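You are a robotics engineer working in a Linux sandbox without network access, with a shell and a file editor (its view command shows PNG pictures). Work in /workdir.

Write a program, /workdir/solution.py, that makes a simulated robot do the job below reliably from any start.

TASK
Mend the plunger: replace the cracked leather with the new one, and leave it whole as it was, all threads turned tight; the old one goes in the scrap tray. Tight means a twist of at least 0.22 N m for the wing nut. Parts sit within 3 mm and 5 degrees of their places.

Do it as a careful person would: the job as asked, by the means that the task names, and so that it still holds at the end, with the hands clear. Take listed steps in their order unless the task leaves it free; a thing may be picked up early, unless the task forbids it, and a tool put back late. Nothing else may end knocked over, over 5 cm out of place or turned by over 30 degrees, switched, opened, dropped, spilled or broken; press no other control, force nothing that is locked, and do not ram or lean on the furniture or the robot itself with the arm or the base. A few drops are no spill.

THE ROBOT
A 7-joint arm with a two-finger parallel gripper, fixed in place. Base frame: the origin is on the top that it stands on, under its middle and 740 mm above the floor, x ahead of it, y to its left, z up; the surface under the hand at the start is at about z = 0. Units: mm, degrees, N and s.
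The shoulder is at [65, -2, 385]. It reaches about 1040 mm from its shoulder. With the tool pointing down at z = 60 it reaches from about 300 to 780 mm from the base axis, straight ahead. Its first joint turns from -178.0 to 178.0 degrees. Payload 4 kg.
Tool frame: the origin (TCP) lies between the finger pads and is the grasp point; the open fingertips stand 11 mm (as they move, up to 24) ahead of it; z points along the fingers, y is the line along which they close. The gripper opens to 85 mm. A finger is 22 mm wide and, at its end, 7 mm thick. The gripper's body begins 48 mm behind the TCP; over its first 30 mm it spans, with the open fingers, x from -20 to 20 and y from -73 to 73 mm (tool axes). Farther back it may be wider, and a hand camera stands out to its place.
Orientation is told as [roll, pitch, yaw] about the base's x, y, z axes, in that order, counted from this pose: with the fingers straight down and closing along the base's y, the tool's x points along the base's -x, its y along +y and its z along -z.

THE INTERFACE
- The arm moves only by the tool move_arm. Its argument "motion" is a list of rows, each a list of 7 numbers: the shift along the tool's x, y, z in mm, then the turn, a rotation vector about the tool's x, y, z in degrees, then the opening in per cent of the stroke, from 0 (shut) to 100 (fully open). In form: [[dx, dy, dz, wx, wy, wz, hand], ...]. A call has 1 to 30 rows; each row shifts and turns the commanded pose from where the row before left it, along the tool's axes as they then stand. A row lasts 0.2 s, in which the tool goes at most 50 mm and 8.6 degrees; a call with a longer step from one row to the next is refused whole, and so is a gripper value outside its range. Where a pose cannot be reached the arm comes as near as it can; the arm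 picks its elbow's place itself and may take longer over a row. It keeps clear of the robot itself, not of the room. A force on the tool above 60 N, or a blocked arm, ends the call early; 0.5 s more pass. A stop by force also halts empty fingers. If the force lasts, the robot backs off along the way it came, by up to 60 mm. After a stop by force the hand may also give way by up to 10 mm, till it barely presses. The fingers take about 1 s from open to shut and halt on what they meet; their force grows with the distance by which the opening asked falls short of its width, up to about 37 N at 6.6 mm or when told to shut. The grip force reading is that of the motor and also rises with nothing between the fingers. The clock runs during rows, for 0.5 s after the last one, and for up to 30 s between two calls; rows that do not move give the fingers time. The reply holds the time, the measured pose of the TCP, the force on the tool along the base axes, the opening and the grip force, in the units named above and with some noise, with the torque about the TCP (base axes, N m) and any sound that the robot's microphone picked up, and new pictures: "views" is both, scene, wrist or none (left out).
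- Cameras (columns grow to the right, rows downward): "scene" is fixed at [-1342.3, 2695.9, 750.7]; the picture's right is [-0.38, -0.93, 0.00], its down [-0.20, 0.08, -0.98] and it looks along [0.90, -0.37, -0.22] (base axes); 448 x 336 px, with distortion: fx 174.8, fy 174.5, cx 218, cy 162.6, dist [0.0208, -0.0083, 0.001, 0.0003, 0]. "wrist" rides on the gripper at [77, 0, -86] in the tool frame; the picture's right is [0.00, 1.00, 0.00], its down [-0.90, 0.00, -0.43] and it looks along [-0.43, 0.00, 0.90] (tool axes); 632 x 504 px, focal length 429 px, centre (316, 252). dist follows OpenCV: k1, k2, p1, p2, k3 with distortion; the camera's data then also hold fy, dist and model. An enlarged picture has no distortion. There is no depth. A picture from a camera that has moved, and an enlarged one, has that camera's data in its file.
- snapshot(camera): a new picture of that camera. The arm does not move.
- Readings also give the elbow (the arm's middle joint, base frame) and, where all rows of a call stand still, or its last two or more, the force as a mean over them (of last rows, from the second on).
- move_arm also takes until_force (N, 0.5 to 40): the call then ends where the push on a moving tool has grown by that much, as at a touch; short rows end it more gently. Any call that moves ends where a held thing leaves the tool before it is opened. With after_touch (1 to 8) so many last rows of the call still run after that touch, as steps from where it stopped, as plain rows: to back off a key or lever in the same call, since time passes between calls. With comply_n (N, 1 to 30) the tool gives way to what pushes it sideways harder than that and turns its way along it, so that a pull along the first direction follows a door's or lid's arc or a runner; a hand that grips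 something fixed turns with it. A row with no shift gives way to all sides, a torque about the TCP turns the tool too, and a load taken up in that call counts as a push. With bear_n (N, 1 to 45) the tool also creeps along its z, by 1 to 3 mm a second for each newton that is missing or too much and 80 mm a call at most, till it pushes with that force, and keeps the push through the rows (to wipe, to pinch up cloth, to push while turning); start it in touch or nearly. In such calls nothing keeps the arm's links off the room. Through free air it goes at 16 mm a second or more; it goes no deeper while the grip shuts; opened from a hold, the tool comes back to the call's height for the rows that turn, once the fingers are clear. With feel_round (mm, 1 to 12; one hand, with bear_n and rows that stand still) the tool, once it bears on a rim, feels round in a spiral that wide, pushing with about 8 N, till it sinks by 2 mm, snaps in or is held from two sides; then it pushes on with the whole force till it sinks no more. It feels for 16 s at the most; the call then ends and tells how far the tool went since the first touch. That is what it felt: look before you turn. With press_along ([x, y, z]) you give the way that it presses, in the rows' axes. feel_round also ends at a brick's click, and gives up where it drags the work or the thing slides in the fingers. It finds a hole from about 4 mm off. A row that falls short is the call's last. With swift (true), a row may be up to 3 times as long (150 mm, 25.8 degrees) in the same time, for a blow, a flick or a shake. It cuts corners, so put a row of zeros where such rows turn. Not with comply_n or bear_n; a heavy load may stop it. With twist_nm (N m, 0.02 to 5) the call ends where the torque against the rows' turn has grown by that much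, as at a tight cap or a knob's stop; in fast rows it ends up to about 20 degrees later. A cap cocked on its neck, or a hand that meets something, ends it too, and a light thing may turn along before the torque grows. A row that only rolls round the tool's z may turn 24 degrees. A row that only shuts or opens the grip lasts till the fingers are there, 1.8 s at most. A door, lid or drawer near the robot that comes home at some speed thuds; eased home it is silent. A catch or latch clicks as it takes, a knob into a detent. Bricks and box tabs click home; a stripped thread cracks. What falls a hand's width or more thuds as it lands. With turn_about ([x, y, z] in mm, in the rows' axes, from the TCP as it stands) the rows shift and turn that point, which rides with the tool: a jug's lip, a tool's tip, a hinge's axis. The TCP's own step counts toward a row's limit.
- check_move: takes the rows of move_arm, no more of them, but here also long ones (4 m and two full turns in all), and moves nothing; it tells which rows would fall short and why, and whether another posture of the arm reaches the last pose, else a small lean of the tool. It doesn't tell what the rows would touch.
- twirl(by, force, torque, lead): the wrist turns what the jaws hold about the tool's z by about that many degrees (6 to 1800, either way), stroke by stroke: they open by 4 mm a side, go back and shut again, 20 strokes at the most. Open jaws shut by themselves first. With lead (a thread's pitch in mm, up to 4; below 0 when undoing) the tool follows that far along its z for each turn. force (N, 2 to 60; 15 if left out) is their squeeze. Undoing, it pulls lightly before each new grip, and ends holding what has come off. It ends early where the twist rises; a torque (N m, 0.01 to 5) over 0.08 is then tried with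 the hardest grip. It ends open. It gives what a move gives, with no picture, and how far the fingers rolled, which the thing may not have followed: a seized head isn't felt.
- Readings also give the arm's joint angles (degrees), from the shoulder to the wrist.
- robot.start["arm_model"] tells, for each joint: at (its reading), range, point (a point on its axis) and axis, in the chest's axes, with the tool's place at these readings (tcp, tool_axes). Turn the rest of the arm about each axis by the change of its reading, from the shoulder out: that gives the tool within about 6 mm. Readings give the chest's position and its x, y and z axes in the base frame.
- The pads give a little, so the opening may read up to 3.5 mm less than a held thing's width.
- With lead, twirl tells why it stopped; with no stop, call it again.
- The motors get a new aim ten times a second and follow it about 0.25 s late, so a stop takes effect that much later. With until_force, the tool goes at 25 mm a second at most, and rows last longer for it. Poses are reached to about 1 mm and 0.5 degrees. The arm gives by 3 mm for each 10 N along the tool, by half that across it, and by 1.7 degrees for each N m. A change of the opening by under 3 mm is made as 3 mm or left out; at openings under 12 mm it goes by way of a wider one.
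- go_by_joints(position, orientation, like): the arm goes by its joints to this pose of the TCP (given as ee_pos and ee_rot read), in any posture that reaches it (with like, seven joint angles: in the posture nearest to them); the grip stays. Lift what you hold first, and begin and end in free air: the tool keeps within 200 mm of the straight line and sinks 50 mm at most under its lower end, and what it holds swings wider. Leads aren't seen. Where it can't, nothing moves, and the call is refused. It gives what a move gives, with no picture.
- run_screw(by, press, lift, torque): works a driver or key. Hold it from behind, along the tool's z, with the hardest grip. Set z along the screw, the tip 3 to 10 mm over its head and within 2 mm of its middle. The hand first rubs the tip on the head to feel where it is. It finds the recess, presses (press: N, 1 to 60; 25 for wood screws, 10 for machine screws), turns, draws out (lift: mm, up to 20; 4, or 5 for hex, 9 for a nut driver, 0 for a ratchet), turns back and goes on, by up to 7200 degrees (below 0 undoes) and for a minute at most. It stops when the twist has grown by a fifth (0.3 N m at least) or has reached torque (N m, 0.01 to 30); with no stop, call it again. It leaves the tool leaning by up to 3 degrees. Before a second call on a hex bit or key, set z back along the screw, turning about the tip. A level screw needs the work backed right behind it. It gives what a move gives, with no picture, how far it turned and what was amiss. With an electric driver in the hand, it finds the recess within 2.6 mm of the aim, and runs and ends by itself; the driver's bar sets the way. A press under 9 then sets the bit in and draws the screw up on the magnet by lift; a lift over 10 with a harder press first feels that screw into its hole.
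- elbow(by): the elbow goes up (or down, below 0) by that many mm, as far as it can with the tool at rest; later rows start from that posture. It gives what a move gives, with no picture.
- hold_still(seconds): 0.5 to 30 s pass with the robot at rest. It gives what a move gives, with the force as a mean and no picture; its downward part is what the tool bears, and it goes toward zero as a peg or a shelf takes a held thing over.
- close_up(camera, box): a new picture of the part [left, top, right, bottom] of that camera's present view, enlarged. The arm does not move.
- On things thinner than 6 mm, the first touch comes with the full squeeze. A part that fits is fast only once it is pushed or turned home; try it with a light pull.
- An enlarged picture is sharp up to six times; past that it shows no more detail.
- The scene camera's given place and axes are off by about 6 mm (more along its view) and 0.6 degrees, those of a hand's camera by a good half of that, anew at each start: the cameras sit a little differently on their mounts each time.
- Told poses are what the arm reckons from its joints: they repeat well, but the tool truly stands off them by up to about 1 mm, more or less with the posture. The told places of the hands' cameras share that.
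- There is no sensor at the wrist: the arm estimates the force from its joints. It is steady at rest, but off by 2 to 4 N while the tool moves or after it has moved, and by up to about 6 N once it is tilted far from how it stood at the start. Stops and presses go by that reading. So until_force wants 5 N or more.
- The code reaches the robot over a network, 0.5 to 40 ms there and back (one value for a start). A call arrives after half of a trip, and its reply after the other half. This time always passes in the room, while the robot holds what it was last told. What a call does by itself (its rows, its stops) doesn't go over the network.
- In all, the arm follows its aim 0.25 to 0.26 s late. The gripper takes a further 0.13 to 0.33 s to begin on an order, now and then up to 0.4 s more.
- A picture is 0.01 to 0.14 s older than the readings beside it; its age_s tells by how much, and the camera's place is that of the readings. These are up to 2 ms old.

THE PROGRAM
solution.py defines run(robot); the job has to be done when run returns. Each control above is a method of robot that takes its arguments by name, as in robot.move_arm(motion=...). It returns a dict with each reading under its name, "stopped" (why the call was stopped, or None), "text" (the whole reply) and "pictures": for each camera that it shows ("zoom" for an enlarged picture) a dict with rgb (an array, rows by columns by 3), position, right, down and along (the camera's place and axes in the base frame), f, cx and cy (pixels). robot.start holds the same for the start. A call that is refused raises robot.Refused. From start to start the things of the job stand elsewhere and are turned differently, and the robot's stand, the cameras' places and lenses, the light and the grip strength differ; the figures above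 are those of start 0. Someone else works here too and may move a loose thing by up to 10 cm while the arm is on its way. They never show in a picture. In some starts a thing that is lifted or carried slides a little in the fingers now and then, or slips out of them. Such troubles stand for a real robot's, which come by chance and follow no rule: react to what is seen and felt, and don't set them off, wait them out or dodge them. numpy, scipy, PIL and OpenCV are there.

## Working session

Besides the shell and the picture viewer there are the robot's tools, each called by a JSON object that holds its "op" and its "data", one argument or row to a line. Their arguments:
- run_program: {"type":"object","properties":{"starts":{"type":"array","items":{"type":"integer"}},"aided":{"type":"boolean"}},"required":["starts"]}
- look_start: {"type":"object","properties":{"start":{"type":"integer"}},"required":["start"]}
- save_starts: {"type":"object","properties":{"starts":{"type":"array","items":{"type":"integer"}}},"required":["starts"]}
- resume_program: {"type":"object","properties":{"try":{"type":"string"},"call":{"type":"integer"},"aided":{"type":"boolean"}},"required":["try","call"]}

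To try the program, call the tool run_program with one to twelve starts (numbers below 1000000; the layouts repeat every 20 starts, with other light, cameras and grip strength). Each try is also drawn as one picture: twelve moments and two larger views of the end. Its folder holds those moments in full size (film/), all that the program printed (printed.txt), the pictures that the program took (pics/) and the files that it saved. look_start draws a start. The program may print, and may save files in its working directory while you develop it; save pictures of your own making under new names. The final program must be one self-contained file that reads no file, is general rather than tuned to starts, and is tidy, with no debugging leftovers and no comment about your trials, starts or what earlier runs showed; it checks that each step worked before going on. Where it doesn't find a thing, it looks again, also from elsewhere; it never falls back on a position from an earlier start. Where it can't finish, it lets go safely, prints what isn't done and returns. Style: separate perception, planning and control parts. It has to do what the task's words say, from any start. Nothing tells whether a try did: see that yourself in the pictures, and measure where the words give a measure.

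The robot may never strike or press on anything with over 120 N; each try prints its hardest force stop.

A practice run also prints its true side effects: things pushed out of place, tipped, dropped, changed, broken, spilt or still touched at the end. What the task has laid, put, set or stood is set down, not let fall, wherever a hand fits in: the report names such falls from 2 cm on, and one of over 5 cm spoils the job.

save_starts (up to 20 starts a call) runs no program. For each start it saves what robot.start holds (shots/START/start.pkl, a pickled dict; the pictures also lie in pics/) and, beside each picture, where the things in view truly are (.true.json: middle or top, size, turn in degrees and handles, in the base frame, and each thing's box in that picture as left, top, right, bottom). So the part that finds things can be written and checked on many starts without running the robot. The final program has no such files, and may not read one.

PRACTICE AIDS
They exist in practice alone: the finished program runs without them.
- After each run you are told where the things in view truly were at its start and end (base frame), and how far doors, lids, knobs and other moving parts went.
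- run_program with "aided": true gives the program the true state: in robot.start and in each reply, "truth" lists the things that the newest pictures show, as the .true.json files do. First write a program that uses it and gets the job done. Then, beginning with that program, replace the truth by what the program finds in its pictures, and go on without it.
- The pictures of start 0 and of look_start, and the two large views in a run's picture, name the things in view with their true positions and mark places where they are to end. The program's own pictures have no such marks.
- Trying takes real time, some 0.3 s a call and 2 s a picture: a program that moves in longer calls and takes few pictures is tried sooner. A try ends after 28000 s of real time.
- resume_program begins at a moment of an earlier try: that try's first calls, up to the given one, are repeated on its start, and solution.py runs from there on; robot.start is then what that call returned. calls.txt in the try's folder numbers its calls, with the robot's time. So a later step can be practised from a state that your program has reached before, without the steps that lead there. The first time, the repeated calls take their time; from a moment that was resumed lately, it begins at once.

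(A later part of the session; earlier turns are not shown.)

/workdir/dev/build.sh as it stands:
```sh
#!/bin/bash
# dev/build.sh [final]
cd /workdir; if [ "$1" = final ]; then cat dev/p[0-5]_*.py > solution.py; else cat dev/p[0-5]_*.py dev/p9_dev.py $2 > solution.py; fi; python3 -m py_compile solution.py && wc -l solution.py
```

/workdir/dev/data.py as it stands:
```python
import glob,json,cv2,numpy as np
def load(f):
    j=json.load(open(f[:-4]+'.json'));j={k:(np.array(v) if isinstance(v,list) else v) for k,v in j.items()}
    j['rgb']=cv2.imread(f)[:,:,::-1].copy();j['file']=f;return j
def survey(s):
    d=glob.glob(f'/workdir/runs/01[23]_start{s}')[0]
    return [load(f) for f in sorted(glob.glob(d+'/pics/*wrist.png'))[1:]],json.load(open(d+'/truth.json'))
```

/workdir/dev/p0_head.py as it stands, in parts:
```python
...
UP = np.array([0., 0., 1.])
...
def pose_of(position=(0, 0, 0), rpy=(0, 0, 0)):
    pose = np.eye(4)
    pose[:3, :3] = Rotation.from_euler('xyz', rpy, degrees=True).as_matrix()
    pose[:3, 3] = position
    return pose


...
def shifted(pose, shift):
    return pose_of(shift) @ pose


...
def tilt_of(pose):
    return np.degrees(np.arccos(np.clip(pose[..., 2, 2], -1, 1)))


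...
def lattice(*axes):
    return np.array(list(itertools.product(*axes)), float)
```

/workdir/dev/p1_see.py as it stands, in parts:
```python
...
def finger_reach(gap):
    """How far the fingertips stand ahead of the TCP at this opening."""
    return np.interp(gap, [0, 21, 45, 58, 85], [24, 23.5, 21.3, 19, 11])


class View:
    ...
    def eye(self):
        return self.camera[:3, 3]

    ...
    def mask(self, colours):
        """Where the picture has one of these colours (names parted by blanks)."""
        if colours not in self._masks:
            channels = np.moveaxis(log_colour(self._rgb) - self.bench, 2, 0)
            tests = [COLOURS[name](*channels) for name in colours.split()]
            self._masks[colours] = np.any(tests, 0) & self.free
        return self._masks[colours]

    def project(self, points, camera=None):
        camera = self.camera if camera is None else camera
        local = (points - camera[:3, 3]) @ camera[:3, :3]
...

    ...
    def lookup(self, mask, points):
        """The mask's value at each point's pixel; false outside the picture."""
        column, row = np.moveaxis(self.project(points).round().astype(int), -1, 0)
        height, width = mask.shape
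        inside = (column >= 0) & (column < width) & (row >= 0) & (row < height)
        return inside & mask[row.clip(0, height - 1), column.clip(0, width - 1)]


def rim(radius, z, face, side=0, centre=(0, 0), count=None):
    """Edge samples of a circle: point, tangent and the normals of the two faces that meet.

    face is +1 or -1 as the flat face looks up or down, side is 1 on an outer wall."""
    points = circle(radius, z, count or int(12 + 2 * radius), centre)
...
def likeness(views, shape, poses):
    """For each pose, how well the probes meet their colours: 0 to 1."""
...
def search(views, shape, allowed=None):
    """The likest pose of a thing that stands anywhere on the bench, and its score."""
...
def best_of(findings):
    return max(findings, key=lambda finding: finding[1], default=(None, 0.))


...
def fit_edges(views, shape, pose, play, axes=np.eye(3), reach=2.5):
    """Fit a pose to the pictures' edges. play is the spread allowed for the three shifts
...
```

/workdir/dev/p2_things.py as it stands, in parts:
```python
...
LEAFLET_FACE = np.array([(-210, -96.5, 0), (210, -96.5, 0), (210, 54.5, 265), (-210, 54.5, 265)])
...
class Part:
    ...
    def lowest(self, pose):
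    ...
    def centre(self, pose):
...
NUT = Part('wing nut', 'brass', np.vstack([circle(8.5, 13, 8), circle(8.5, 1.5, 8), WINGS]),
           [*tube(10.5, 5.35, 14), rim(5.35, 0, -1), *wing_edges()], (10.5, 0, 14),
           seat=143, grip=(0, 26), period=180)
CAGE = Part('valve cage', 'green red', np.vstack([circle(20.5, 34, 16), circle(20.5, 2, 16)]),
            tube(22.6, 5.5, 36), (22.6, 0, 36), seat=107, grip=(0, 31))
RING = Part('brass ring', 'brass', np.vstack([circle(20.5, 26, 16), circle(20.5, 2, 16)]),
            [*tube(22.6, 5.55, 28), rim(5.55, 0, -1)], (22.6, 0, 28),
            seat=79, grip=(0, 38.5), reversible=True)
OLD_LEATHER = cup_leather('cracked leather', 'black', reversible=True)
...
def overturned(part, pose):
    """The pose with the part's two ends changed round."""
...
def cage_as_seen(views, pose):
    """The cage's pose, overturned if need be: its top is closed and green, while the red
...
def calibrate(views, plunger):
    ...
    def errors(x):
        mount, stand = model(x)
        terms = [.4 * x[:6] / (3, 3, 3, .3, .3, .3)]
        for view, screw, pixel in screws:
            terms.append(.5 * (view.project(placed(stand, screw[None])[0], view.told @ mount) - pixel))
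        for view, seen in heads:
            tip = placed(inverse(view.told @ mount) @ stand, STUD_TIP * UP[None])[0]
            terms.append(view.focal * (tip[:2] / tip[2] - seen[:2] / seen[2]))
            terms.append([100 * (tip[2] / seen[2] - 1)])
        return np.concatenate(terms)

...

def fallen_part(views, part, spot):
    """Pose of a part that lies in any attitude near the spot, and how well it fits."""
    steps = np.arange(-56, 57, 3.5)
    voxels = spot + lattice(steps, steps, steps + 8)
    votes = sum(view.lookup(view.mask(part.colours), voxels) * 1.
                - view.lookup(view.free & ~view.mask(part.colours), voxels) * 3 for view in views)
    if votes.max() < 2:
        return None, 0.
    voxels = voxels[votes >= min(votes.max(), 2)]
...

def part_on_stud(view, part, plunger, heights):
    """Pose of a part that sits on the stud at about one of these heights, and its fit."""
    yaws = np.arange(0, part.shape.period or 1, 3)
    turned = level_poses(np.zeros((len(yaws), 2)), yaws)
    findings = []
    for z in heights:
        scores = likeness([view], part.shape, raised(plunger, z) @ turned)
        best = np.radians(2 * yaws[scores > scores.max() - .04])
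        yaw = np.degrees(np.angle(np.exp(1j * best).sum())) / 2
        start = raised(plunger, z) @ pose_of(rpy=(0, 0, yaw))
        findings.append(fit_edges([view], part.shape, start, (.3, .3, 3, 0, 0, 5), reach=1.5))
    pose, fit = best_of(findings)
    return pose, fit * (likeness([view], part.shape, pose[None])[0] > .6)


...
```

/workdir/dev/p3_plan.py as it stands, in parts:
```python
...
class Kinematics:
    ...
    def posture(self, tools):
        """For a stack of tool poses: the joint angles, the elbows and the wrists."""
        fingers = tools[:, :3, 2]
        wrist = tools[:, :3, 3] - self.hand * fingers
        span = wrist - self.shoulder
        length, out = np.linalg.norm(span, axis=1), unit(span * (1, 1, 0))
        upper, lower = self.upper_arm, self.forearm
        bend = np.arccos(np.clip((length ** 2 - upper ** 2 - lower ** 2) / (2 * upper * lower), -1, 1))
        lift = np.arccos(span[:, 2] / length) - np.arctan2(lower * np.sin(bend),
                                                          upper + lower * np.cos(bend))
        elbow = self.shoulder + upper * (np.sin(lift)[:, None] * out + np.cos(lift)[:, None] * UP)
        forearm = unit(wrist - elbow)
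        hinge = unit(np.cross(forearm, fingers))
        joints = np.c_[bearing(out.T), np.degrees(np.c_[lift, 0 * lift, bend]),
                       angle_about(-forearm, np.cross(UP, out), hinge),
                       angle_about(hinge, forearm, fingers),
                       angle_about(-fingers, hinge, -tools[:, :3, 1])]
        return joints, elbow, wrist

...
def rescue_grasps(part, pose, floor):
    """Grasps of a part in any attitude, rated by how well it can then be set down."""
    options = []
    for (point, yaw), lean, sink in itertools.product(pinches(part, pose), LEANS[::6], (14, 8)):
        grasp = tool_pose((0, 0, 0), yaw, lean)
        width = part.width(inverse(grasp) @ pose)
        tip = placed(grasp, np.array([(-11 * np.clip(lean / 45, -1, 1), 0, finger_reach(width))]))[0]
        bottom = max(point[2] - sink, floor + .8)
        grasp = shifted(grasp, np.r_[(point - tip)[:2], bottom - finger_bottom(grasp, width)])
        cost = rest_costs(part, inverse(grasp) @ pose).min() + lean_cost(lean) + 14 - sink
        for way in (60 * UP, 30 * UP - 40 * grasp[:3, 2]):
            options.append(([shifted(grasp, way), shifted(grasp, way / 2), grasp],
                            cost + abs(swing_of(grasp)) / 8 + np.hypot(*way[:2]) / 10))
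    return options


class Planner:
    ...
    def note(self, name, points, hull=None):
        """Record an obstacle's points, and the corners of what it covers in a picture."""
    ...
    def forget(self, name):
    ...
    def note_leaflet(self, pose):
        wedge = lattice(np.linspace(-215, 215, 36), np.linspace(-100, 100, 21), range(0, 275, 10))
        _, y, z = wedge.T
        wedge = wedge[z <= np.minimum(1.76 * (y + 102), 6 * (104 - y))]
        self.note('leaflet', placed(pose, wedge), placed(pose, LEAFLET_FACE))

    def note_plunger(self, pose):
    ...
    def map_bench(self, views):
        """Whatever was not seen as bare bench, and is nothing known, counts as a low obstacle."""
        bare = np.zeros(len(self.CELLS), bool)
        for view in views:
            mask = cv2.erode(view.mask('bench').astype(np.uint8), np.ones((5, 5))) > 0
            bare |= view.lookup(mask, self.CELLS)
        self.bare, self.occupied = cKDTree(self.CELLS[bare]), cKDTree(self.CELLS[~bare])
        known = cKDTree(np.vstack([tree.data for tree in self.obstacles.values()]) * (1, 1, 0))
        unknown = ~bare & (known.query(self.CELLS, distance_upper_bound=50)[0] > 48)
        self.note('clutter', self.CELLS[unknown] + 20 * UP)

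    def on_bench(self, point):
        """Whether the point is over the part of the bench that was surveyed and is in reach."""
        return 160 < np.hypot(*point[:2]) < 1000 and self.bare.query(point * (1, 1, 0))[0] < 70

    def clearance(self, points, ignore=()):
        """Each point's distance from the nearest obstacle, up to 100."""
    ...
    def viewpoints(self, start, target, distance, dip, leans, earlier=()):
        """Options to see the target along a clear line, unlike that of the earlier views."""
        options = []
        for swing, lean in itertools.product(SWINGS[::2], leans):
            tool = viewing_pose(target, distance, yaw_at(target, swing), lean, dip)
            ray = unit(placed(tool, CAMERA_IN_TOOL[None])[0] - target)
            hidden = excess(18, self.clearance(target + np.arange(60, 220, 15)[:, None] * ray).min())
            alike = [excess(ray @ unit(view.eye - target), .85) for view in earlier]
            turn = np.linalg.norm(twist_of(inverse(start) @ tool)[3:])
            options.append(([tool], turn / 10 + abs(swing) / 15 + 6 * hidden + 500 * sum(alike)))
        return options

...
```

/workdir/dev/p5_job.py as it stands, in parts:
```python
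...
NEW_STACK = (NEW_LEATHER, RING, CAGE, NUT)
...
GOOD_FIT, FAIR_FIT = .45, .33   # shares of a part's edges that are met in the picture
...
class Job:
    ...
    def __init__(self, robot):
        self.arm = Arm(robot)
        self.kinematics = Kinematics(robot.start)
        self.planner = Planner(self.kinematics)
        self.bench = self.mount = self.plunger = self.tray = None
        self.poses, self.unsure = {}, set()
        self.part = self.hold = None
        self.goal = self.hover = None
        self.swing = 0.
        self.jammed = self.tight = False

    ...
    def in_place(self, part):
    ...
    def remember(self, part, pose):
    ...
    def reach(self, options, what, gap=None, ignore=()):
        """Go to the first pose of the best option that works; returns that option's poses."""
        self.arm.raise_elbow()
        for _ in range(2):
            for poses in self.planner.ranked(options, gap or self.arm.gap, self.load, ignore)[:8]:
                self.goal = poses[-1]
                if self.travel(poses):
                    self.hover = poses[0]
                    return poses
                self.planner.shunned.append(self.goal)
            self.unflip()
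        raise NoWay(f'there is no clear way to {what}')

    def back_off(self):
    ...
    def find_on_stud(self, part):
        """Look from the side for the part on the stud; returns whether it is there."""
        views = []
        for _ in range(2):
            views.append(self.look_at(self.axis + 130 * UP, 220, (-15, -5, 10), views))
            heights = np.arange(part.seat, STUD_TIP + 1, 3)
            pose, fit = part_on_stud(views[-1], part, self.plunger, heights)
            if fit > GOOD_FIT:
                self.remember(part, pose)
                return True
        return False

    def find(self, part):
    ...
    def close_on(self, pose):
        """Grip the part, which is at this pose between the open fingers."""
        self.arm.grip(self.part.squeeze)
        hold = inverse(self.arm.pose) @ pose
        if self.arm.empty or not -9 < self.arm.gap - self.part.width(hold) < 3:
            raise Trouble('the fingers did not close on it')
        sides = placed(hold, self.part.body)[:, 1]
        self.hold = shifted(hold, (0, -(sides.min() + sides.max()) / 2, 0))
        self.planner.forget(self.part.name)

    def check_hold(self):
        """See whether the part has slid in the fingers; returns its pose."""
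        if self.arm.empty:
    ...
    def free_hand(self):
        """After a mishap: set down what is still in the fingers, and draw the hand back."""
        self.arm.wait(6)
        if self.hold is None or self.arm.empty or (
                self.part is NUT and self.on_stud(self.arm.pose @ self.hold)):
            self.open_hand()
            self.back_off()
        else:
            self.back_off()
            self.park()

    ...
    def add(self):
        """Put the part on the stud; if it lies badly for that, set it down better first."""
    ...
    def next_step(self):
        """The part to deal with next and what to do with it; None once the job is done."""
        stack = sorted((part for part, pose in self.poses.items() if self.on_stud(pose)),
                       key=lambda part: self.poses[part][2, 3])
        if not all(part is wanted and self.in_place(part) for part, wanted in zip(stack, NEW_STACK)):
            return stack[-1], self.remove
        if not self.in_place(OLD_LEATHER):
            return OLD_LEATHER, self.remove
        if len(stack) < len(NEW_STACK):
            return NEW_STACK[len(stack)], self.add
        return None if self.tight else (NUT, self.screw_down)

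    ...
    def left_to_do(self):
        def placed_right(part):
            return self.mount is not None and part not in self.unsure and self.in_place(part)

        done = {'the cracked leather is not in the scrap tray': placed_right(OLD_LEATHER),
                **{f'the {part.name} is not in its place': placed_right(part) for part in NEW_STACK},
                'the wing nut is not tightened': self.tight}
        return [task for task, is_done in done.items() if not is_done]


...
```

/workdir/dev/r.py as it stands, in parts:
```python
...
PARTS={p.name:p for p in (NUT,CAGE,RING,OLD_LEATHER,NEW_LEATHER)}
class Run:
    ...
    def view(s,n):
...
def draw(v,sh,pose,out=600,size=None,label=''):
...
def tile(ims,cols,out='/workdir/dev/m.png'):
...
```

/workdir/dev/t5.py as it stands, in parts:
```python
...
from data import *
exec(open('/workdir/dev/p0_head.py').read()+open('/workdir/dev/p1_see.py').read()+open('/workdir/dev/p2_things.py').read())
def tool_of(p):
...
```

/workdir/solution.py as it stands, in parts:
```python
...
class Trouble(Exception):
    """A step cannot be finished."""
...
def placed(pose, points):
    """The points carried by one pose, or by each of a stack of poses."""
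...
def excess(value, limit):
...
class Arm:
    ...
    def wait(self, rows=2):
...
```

```bash
cd /workdir; cat dev/w5.py dev/r.py dev/sm.py; ls runs | tail -15; grep -n "fallen_part\|spots_of\|DROP" runs/027_start46/log.txt | cut -c1-260 | head -40
```

```text
import sys,re;sys.path.insert(0,'dev')
from r import *
bad=0;tot=0;ev=[]
for d in sorted(glob.glob('/workdir/runs/02[24]_*')):
    R=Run(d.split('/')[-1])
    for l in open(d+'/log.txt'):
        m=re.search(r'fallen_part #(\d+) (\w+ \w+) \(P\(\[(.*?)\] tilt ([\d.]+).*TRUE \[(.*?)\] z0 (\S+) yaw (\S+) tilt (\d+)',l)
        if not m: continue
        n=int(m[1]);part=PARTS[m[2]];vs=[R.view(k) for k in (n-2,n-1,n)]
        c=np.r_[eval(m[5]),15]
        p,f=fallen_part(vs,part,c)
        print(d[-7:],n,part.name,'t%.0f f%.2f'%(tilt_of(p),f),'true',m[8],'axis',p[:3,2].round(1),'yaw',m[7],[int(tilt_of(inverse(p)@cage_as_seen([v],overturned(CAGE,p)))<90) for v in vs] if part is CAGE else '',[int(tilt_of(inverse(p)@cage_as_seen([v],p))<90) for v in vs] if part is CAGE else '')
import sys,glob,pickle,json;sys.path.insert(0,'/workdir/dev')
from data import *
exec(''.join(open(f).read() for f in sorted(glob.glob('/workdir/dev/p[0-5]_*.py'))))
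np.set_printoptions(precision=2,suppress=True,linewidth=200)
PARTS={p.name:p for p in (NUT,CAGE,RING,OLD_LEATHER,NEW_LEATHER)}
class Run:
    def __init__(s,d):
        s.d=d=glob.glob('/workdir/runs/'+d)[0];s.__dict__.update(pickle.load(open(d+'/shots.pkl','rb')))
        s.files=[f for f in sorted(glob.glob(d+'/pics/*wrist.png')+glob.glob(d+'/pics/*zoom.png'),key=lambda f:int(f.split('/')[-1].split('_')[0])) if not f.endswith('/000_wrist.png')]
    def shot(s,n): return s.shots[n-1]
    def view(s,n):
        h=s.shots[n-1];p=load(s.files[n-1]);assert np.allclose(p['position'],h['position'],atol=.2),(p['position'],h['position'])
        return View(p,h['tool'],h['gap'],s.bench,s.mount)
def draw(v,sh,pose,out=600,size=None,label=''):
    pts,_=sh.edges(pose,v.camera[:3,3]);X=placed(pose,pts);uv=v.project(X);c=(uv.min(0)+uv.max(0))/2;size=size or int(max(np.ptp(uv,axis=0))*1.25)+10;k=out/size
    im=cv2.warpAffine(np.ascontiguousarray(v._rgb[:,:,::-1]),np.array([[k,0,out/2-k*c[0]],[0,k,out/2-k*c[1]]]),(out,out),flags=cv2.INTER_CUBIC)
    im=(255*(im/255.)**.7).astype(np.uint8)
    for q,s in zip((uv-c)*k+out/2,v.lookup(v.free,X)): cv2.circle(im,tuple((q*16).round().astype(int)),20,(0,0,255) if s else (255,0,0),-1,cv2.LINE_AA,4)
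    cv2.putText(im,str(label),(4,16),0,.55,(0,255,255),1)
    return im
def tile(ims,cols,out='/workdir/dev/m.png'):
    ims=list(ims)
    while len(ims)%cols: ims.append(np.zeros_like(ims[0]))
    cv2.imwrite(out,np.vstack([np.hstack(ims[i:i+cols]) for i in range(0,len(ims),cols)]))
import sys,re,glob
# short story of runs
for d in sorted(glob.glob('/workdir/runs/'+sys.argv[1]),key=lambda d:int(d.split('start')[-1])):
    out=[];on=False;last=''
    for l in open(d+'/log.txt'):
        m=re.search(r'> (add|remove) (\w+ \w+)',l)
        if m: out.append('\n  %s %s %s:'%(l.split()[0],m[1],m[2][:7]))
        if '> screw_down' in l: out.append('\n  screw:')
        if '> work_down' in l: on=True
        elif '> let_go' in l or '!!' in l: on=False
        m=re.search(r'part_in_hand #(\d+).*\), ([\d.]+)\) slide.*world P\(\[\s*\S+\s+\S+\s+(\S+?)\s*\].*z0 ([-\d.]+).*tilt (\d+)',l)
        if m and (on or float(m[2])<.5): out.append(' z%d/t%s'%(float(m[4]),m[5])+('(#%s fit %s)'%(m[1],m[2]) if float(m[2])<.5 else ''))
        if 'feel_round' in l and '~' not in l: out.append(' feel')
        if '!!' in l:
            t=re.search(r'(Trouble|NoWay|\w+Error)\((.*)\)',l)
            if t and t[2]!=last: out.append(' !!'+t[2][:70]);last=t[2]
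        else: last=''
        if '> find ' in l or '> find_on' in l or '> free_hand' in l: out.append(' '+l.split()[2])
        m=re.search(r'(fallen_part|settle_part|part_on_stud) #(\d+) \w+ \w+ \((?:P\(\[(.*?)\] tilt ([\d.]+).*?\)|None), ([\d.]+)\)(.*)',l)
        if m and (m[1]=='fallen_part' or float(m[5])<.55):
            t=re.search(r'z0 (\S+).*tilt (\d+)',m[6]);out.append(' %s#%s(t%s f%s%s)'%(m[1][:6],m[2],m[4],m[5],' true z%s t%s'%(t[1],t[2]) if t else ''))
        if 'SHORT' in l: out.append(' short')
        if 'REFUSED' in l and float(l.split()[0])>5: out.append(' refused')
        if 'jump' in l and float(l.split()[0])>15: out.append(' JUMP'+('+' if '-> True' in l else '-'))
        m=re.search(r'roll -5 .*Mz (\S+)',l)
        if m: out.append(' '+m[1])
    s=''.join(out)
    if len(sys.argv)<3: s='\n'.join(x for x in s.split('\n') if not x.endswith(':'))
    print(d.split('/')[-1],s)
026_start49
026_start50
026_start51
026_start58
026_start59
027_start42
027_start43
027_start44
027_start46
027_start47
027_start51
027_start52
027_start53
027_start54
027_start55
143: 263.9   = spots_of #34 brass ring [[517.63 448.81  15.  ]]  TRUE [519.0, 450.0] z0 0.0 yaw 173.0 tilt 0 0.0s
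150: 276.2   = fallen_part #37 brass ring (P([518.6  449.58   0.8 ] tilt 0.2 yaw 0), 0.92)  TRUE [519.0, 450.0] z0 0.0 yaw 173.0 tilt 0 0.9s
168: 304.2         DROP cracked leather
179: 311.3   = spots_of #40 cracked leather [[270.18 331.46  15.  ] [162.54 337.59  15.  ]]  TRUE [163.0, 334.0] z0 -1.0 yaw 162.0 tilt 33 0.0s
186: 319.9   = fallen_part #43 cracked leather (P([161.23 333.68  24.77] tilt 176.1 yaw 180), 0.30)  TRUE [163.0, 334.0] z0 -1.0 yaw 162.0 tilt 33 0.9s
193: 326.5   = fallen_part #46 cracked leather (P([223.53 381.4   27.65] tilt 73.4 yaw -90), 0.00)  TRUE [163.0, 334.0] z0 -1.0 yaw 162.0 tilt 33 1.0s
196: 331.8   = spots_of #47 cracked leather [[162.04 334.11  15.  ]]  TRUE [163.0, 334.0] z0 -1.0 yaw 162.0 tilt 33 0.0s
199: 334.8   = spots_of #48 cracked leather [[161.24 334.59  15.  ]]  TRUE [163.0, 334.0] z0 -1.0 yaw 162.0 tilt 33 0.0s
202: 338.5   = spots_of #49 cracked leather [[ 24.28 753.99  15.  ] [162.56 325.7   15.  ]]  TRUE [163.0, 334.0] z0 -1.0 yaw 162.0 tilt 33 0.0s
205: 340.8   = spots_of #50 cracked leather [[268.69 319.58  15.  ] [170.85 347.07  15.  ] [ 45.04 158.29  15.  ]]  TRUE [163.0, 334.0] z0 -1.0 yaw 162.0 tilt 33 0.0s
252: 362.9   = fallen_part #53 cracked leather (P([ 81.07 160.28  32.3 ] tilt 105.8 yaw -135), 0.08)   1.0s
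255: 368.9   = spots_of #54 cracked leather [[ 270.84  323.22   15.  ] [ 166.37  325.84   15.  ] [-278.63  -73.29   15.  ]]  TRUE [163.0, 334.0] z0 -1.0 yaw 162.0 tilt 33 0.0s
258: 373.4   = spots_of #55 cracked leather [[164.14 337.33  15.  ] [-93.97 169.94  15.  ]]  TRUE [163.0, 334.0] z0 -1.0 yaw 162.0 tilt 33 0.0s
261: 375.9   = spots_of #56 cracked leather []   0.0s
264: 378.8   = spots_of #57 cracked leather []   0.0s
267: 384.2   = spots_of #58 cracked leather [[-211.98 1145.43   15.  ]]   0.0s
270: 397.4   = spots_of #59 cracked leather [[  -4.94 -280.22   15.  ] [ -68.3  -290.87   15.  ]]   0.0s
273: 404.8   = spots_of #60 cracked leather [[843.41  86.4   15.  ] [786.53  70.41  15.  ]]   0.0s
285: 420.7   = fallen_part #63 cracked leather (P([785.4   86.34  25.45] tilt 155.4 yaw -60), 0.00)   0.9s
292: 425.1   = fallen_part #66 cracked leather (P([821.64 140.44  68.79] tilt 42.7 yaw 74), 0.27)   1.0s
300: 443.3   = spots_of #67 cracked leather [[161.74 329.56  15.  ]]  TRUE [163.0, 334.0] z0 -1.0 yaw 162.0 tilt 33 0.0s
307: 451.7   = fallen_part #70 cracked leather (P([160.96 330.18   6.07] tilt 13.1 yaw 51), 0.35)  TRUE [163.0, 334.0] z0 -1.0 yaw 162.0 tilt 33 1.0s
310: 457.2   = spots_of #71 cracked leather [[162.19 336.81  15.  ]]  TRUE [163.0, 334.0] z0 -1.0 yaw 162.0 tilt 33 0.0s
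313: 460.2   = spots_of #72 cracked leather [[159.41 337.08  15.  ]]  TRUE [163.0, 334.0] z0 -1.0 yaw 162.0 tilt 33 0.0s
316: 464.0   = spots_of #73 cracked leather [[162.51 326.58  15.  ]]  TRUE [163.0, 334.0] z0 -1.0 yaw 162.0 tilt 33 0.0s
319: 466.3   = spots_of #74 cracked leather [[268.16 319.01  15.  ] [168.66 348.2   15.  ] [ 47.94 158.22  15.  ]]  TRUE [163.0, 334.0] z0 -1.0 yaw 162.0 tilt 33 0.0s
326: 479.4   = fallen_part #77 cracked leather (P([274.84 307.75  32.27] tilt 103.8 yaw 0), 0.00)  TRUE [163.0, 334.0] z0 -1.0 yaw 162.0 tilt 33 1.0s
375: 503.3   = fallen_part #80 cracked leather (P([ 46.79 152.09  27.53] tilt 179.5 yaw -180), 0.07)   1.0s
378: 508.8   = spots_of #81 cracked leather [[165.97 337.83  15.  ]]  TRUE [163.0, 334.0] z0 -1.0 yaw 162.0 tilt 33 0.0s
381: 512.4   = spots_of #82 cracked leather [[174.09 345.9   15.  ] [542.74 104.65  15.  ]]  TRUE [163.0, 334.0] z0 -1.0 yaw 162.0 tilt 33 0.0s
384: 515.6   = spots_of #83 cracked leather []   0.0s
387: 522.6   = spots_of #84 cracked leather []   0.0s
390: 527.9   = spots_of #85 cracked leather []   0.0s
393: 541.1   = spots_of #86 cracked leather [[  -6.1  -274.59   15.  ] [ -67.05 -286.2    15.  ]]   0.0s
396: 547.0   = spots_of #87 cracked leather [[806.52  77.37  15.  ]]   0.0s
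403: 554.4   = fallen_part #90 cracked leather (P([779.65 109.3   25.73] tilt 156.1 yaw 60), 0.00)   1.0s
411: 570.7   = spots_of #91 cracked leather [[270.61 326.42  15.  ] [162.4  329.64  15.  ]]  TRUE [163.0, 334.0] z0 -1.0 yaw 162.0 tilt 33 0.0s
418: 579.7   = fallen_part #94 cracked leather (P([158.09 333.67  19.22] tilt 33.8 yaw -0), 0.73)  TRUE [163.0, 334.0] z0 -1.0 yaw 162.0 tilt 33 1.1s
463: 634.5   = spots_of #104 new leather [[588.31 276.29  15.  ]]  TRUE [589.0, 278.0] z0 0.0 yaw 172.0 tilt 0 0.0s
470: 642.7   = fallen_part #107 new leather (P([589.04 277.22   0.37] tilt 0.5 yaw 0), 0.91)  TRUE [589.0, 278.0] z0 0.0 yaw 172.0 tilt 0 1.1s
```

```bash
cd /workdir; cat > dev/y1.py <<'E'
import sys,re;sys.path.insert(0,'dev')
from r import *
R=Run('027_start46');part=OLD_LEATHER
true,f=fallen_part([R.view(k) for k in (92,93,94)],part,np.r_[162.4,329.6,15]);print(true[:3,3],tilt_of(true),f)
ims=[]
for ks in ((41,42,43),(68,69,70),(92,93,94)):
    vs=[R.view(k) for k in ks]
    print(ks,'from truth',fit_edges(vs,part.shape,true,(3,3,3,8,8,8))[1],likeness(vs,part.shape,true[None]))
    p,f=fallen_part(vs,part,np.r_[162.4,333,15]);print('  got',p[:3,3],tilt_of(p),f,likeness(vs,part.shape,p[None]),part.centre(p),part.centre(true))
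    for v in vs:
        im=draw(v,part.shape,true,out=330,size=200);ims.append(im)
tile(ims,3)
E
python3 dev/y1.py
```

```text
[158.06 333.6   19.14] 33.66259730574264 0.7361121
(41, 42, 43) from truth 0.8626654 [0.93]
  got [157.99 333.59  18.6 ] 33.6781991125113 0.838328 [0.95] [163.28 333.54  26.55] [163.35 333.47  27.08]
(68, 69, 70) from truth 0.82579774 [0.92]
  got [160.95 330.17   6.12] 13.147858763554467 0.3458503 [0.99] [162.67 331.5   15.42] [163.35 333.47  27.08]
(92, 93, 94) from truth 0.72224164 [0.91]
  got [158.06 333.61  19.16] 33.69910909295978 0.7402677 [0.91] [163.36 333.48  27.1 ] [163.35 333.47  27.08]
```

View /workdir/dev/m.png

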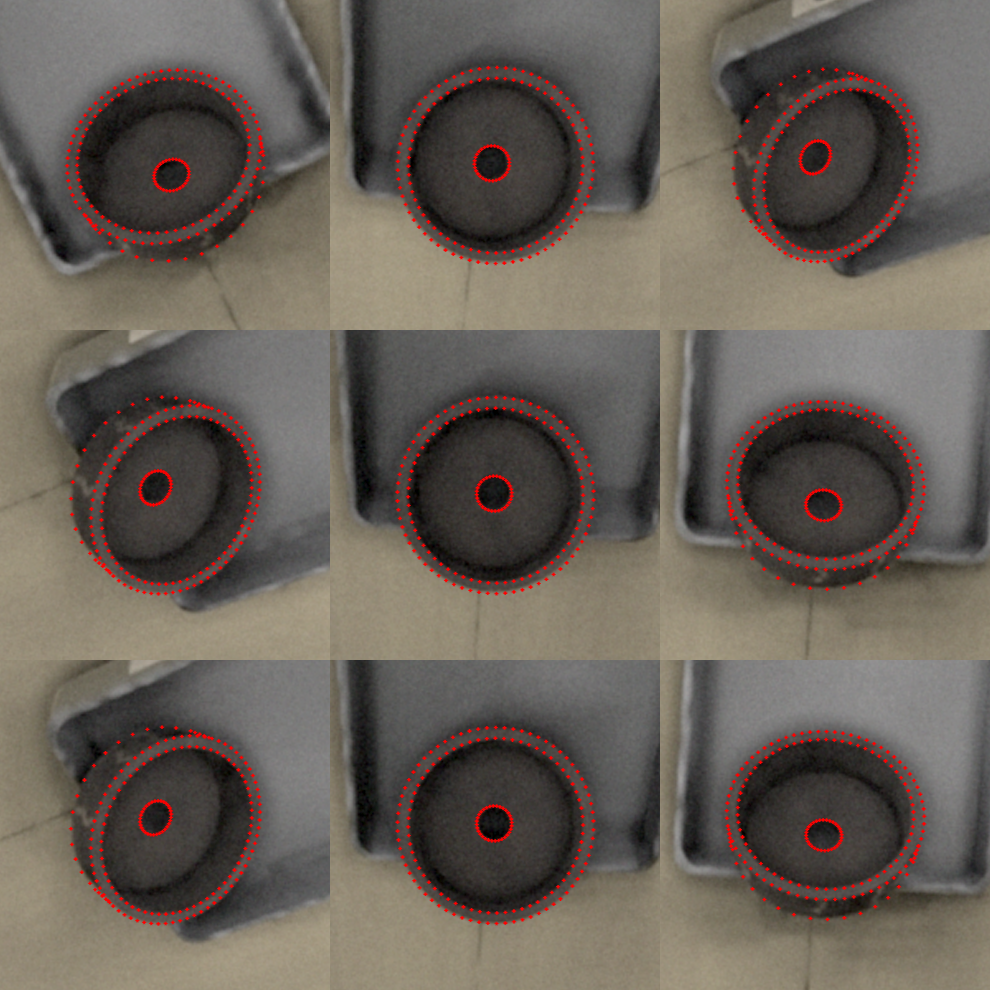

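```bash
cd /workdir; python3 - <<'E'
import re
p='dev/p2_things.py';s=open(p).read()
a=s.index('def fallen_part(');b=s.index('def part_on_stud(')
s=s[:a]+'''def middle_of_patch(views, part, spot):
    """The middle of the space near the spot that has the part's colour in all views."""
    steps = np.arange(-56, 57, 3.5)
    voxels = spot + lattice(steps, steps, steps + 8)
    votes = sum(view.lookup(view.mask(part.colours), voxels) * 1.
                - view.lookup(view.free & ~view.mask(part.colours), voxels) * 3 for view in views)
    if np.max(votes) < 2:
        return None
    voxels = voxels[votes >= 2]
    for _ in range(4):
        distances = np.linalg.norm(voxels - spot, axis=1)
        spot = voxels[distances < distances.min() + 1.3 * part.span].mean(0)
    return spot


def best_attitude(views, part, centre):
    """Pose of the part with its middle near the centre, and how well its edges fit."""
    spins = range(0, part.shape.period, 20) or (0,)
    angles = [(spin, tilt, around) for tilt in range(0, 181, 15) for spin in spins
              for around in np.linspace(0, 360, int(24 * np.sin(np.radians(tilt))) + 1, False)]
    turns = np.tile(np.eye(4), (len(angles), 1, 1))
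    turns[:, :3, :3] = Rotation.from_euler('zyz', angles, degrees=True).as_matrix()
    shifts = lattice((0, -3, 3), (0, -3, 3), (0, -3, 3, -6, 6))
    trials = np.array([shifted(turns @ pose_of(-part.middle), centre + shift) for shift in shifts])
    scores = np.array([likeness(views, part.shape, poses) for poses in trials])
    scores -= .002 * np.linalg.norm(shifts, axis=1)[:, None] + (part.lowest(trials) < -4)
    starts = [trials[scores[:, k].argmax(), k] for k in np.argsort(-scores.max(0))[:30]]

    def fitted(start):
        return fit_edges(views, part.shape, start, (3, 3, 3, 8, 8, 8), reach=2.5)

    pose, fit = best_of(map(fitted, starts))
    for _ in range(2):
        pose, fit = best_of(fitted(shifted(pose, shift)) for shift in shifts if abs(shift[2]) < 4)
    pose, fit = best_of([(pose, fit), fitted(overturned(part, pose))])
    return cage_as_seen(views, pose) if part is CAGE else pose, fit


def fallen_part(views, part, spot):
    """Pose of a part that lies in any attitude near the spot, and how well it fits."""
    centre = middle_of_patch(views, part, spot)
    if centre is None:
        return None, 0.
    pose, fit = best_of(best_attitude(views, part, centre + lift * UP) for lift in (0, 11))
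    return pose, fit * (likeness(views, part.shape, pose[None])[0] > .7)


'''+s[b:]
open(p,'w').write(s)
E
cat > dev/y2.py <<'E'
import sys,re;sys.path.insert(0,'dev')
from r import *
for d in sorted(glob.glob('/workdir/runs/02[2-7]_*')):
    try:R=Run(d.split('/')[-1])
    except Exception: continue
    for l in open(d+'/log.txt'):
        m=re.search(r'fallen_part #(\d+) (\w+ \w+) \(P\(\[(.*?)\] tilt ([\d.]+).*?\), ([\d.]+)\).*TRUE \[(.*?)\] z0 (\S+) yaw (\S+) tilt (\d+)',l)
        if not m: continue
        n=int(m[1]);part=PARTS[m[2]];vs=[R.view(k) for k in (n-2,n-1,n)]
        c=np.r_[eval(m[6]),15]
        if np.linalg.norm(np.array(m[3].split(),float)[:2]-c[:2])>40: continue
        p,f=fallen_part(vs,part,c)
        if p is None: print(d[-11:],n,'none');continue
        t=tilt_of(p);T=int(m[9]);ok=abs(t-T)<4 or (part is RING and abs(180-t-T)<4)
        if not ok or f<.65: print(d[-11:],n,part.name,'t%.0f f%.2f'%(t,f),'was',m[4],m[5],'true',T,'' if ok else 'BAD')
        else: print('.',end='')
E
time python3 dev/y2.py
```

```text
.022_start10 60 valve cage t90 f0.61 was 90.2 0.62 true 90 
..........024_start26 77 valve cage t90 f0.64 was 90.0 0.64 true 90 
..024_start37 51 brass ring t177 f0.63 was 1.7 0.60 true 0 
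026_start40 32 valve cage t180 f0.64 was 179.6 0.64 true 180 
..........................026_start51 98 cracked leather t179 f0.61 was 175.6 0.56 true 180 
..026_start51 125 cracked leather t179 f0.65 was 178.5 0.52 true 180 
...026_start51 149 cracked leather t179 f0.00 was 178.7 0.00 true 180 
026_start51 180 cracked leather t180 f0.00 was 178.3 0.00 true 180 
.....026_start59 29 wing nut t91 f0.59 was 89.1 0.58 true 90 
..............................................
real	2m54.763s
user	2m51.144s
sys	0m3.571s
```

```bash
cd /workdir; python3 - <<'E'
def sub(p,*pairs):
    s=open(p).read()
    for a,b in pairs:
        assert s.count(a)==1,(a,s.count(a))
        s=s.replace(a,b)
    open(p,'w').write(s)
sub('dev/p3_plan.py',
('''        wedge = lattice(np.linspace(-215, 215, 36), np.linspace(-100, 100, 21), range(0, 275, 10))
        _, y, z = wedge.T
        wedge = wedge[z <= np.minimum(1.76 * (y + 102), 6 * (104 - y))]
        self.note('leaflet', placed(pose, wedge), placed(pose, LEAFLET_FACE))
''','''        """Its sloping face, and the prop behind the middle of it."""
        points = lattice(np.linspace(-215, 215, 44), np.linspace(-100, 100, 21), range(0, 275, 10))
        x, y, z = points.T
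        depth = 1.76 * (y + 102) - z
        solid = (depth >= 0) & (z <= 6 * (104 - y)) & ((depth < 36) | (abs(x) < 136))
        self.note('leaflet', placed(pose, points[solid]), placed(pose, LEAFLET_FACE))
'''),
('''        bare = np.zeros(len(self.CELLS), bool)
        for view in views:
            mask = cv2.erode(view.mask('bench').astype(np.uint8), np.ones((5, 5))) > 0
            bare |= view.lookup(mask, self.CELLS)
        self.bare,''','''        bare = np.any([view.shows_bare(self.CELLS) for view in views], 0)
        self.bare,'''),
('''    def on_bench(self, point):''','''    def clear_round(self, spot, views):
        """Strike off the unknown ground round a found part that these views show to be bare."""
        points = self.obstacles['clutter'].data
        cells = points * (1, 1, 0)
        bare = np.any([view.shows_bare(cells) for view in views], 0)
        distance = np.linalg.norm(cells - spot * (1, 1, 0), axis=1)
        self.note('clutter', points[distance > np.where(bare, 200, 70)])

    def on_bench(self, point):'''),
('''        bend = np.arccos(np.clip((length ** 2 - upper ** 2 - lower ** 2) / (2 * upper * lower), -1, 1))
        lift = np.arccos(span[:, 2] / length) - np.arctan2(lower * np.sin(bend),
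                                                          upper + lower * np.cos(bend))
''','''        cosine = (length ** 2 - upper ** 2 - lower ** 2) / (2 * upper * lower)
        bend = np.arccos(np.clip(cosine, -1, 1))
        lift = (np.arccos(span[:, 2] / length)
                - np.arctan2(lower * np.sin(bend), upper + lower * np.cos(bend)))
'''),
('''        tip = placed(grasp, np.array([(-11 * np.clip(lean / 45, -1, 1), 0, finger_reach(width))]))[0]
''','''        tip = grasp[:3, :3] @ (-11 * np.clip(lean / 45, -1, 1), 0, finger_reach(width))
'''),
('''            hidden = excess(18, self.clearance(target + np.arange(60, 220, 15)[:, None] * ray).min())
''','''            sightline = target + np.arange(60, 220, 15)[:, None] * ray
            hidden = excess(18, self.clearance(sightline).min())
'''),
)
sub('dev/p1_see.py',
('''        return inside & mask[row.clip(0, height - 1), column.clip(0, width - 1)]
''','''        return inside & mask[row.clip(0, height - 1), column.clip(0, width - 1)]

    def shows_bare(self, points):
        """For each point, whether nothing but bench is seen round it."""
        mask = cv2.erode(self.mask('bench').astype(np.uint8), np.ones((5, 5))) > 0
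        return self.lookup(mask, points)
'''))
sub('dev/p2_things.py',
('''            terms.append(.5 * (view.project(placed(stand, screw[None])[0], view.told @ mount) - pixel))
''','''            expected = view.project(placed(stand, screw[None])[0], view.told @ mount)
            terms.append(.5 * (expected - pixel))
'''))
sub('dev/p5_job.py',
('''        self.poses, self.unsure = {}, set()
        self.part = self.hold = None
        self.goal = self.hover = None
        self.swing = 0.
''','''        self.poses = {}                 # where each part was last known to be
        self.unsure = set()             # parts that have to be looked for
        self.dropped = set()            # parts that fell and have not been taken up since
        self.part = self.hold = None    # the part being dealt with, and its pose in the hand
        self.goal = self.hover = None   # where the hand is bound, and where it came down from
        self.swing = 0.                 # the middle of the wrist's stroke over the stud
'''),
('''                if fit > GOOD_FIT:
                    return self.remember(part, pose)
        raise Trouble('it is not to be found')
''','''                if fit > GOOD_FIT:
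                    self.planner.clear_round(part.centre(pose), views + [view])
                    return self.remember(part, pose)
        raise Trouble('it is not to be found')
'''),
('''        self.planner.forget(self.part.name)

    def check_hold''','''        self.planner.forget(self.part.name)
        self.dropped.discard(self.part)

    def check_hold'''),
('''        self.arm.wait(6)
        if self.hold is None''','''        self.arm.wait(6)
        if self.hold is not None and self.arm.empty and self.part is not NUT:
            self.dropped.add(self.part)
        if self.hold is None'''),
('''        """The part to deal with next and what to do with it; None once the job is done."""
''','''        """The part to deal with next and what to do with it; None once the job is done.

        A part that fell into its place is taken up again and set down properly."""
        sound = [part for part in self.poses if self.in_place(part) and part not in self.dropped]
'''),
('''        if not all(part is wanted and self.in_place(part) for part, wanted in zip(stack, NEW_STACK)):
            return stack[-1], self.remove
        if not self.in_place(OLD_LEATHER):
''','''        if not all(part is wanted and part in sound for part, wanted in zip(stack, NEW_STACK)):
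            return stack[-1], self.remove
        if OLD_LEATHER not in sound:
'''),
('''                self.planner.shunned.append(self.goal)
                mishap = True
''','''                self.planner.shunned.append(self.goal)
                self.dropped.discard(self.part)
                mishap = True
'''),
('''        def placed_right(part):
            return self.mount is not None and part not in self.unsure and self.in_place(part)

        done = {'the cracked leather is not in the scrap tray': placed_right(OLD_LEATHER),
                **{f'the {part.name} is not in its place': placed_right(part) for part in NEW_STACK},
                'the wing nut is not tightened': self.tight}
        return [task for task, is_done in done.items() if not is_done]
''','''        left = [f'the {part.name} is not in its place' for part in (OLD_LEATHER, *NEW_STACK)
                if self.mount is None or part in self.unsure or not self.in_place(part)]
        return left if self.tight else left + ['the wing nut is not tightened']
'''))
E
dev/build.sh final; awk 'length>100{print FILENAME": "FNR": "length}' solution.py; python3 -m pyflakes solution.py 2>&1 | head; python3 - <<'E'
import re
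s=open('/workdir/solution.py').read()
for n in set(re.findall(r'def (\w+)',s))|set(re.findall(r'^([A-Z_]+)\b',s,re.M)):
    if len(re.findall(r'\b'+n+r'\b',s))<2: print('unused',n)
for c in 'bench warm cool paper steel bright green red brass tan brown black'.split():
    print(c,len(re.findall(r"['\s]"+c+r"['\s]",s)),end='; ')
E
```

```text
1771 solution.py
python3.13: No module named pyflakes
bench 14; warm 2; cool 2; paper 5; steel 3; bright 3; green 4; red 6; brass 7; tan 2; brown 3; black 2; 
```

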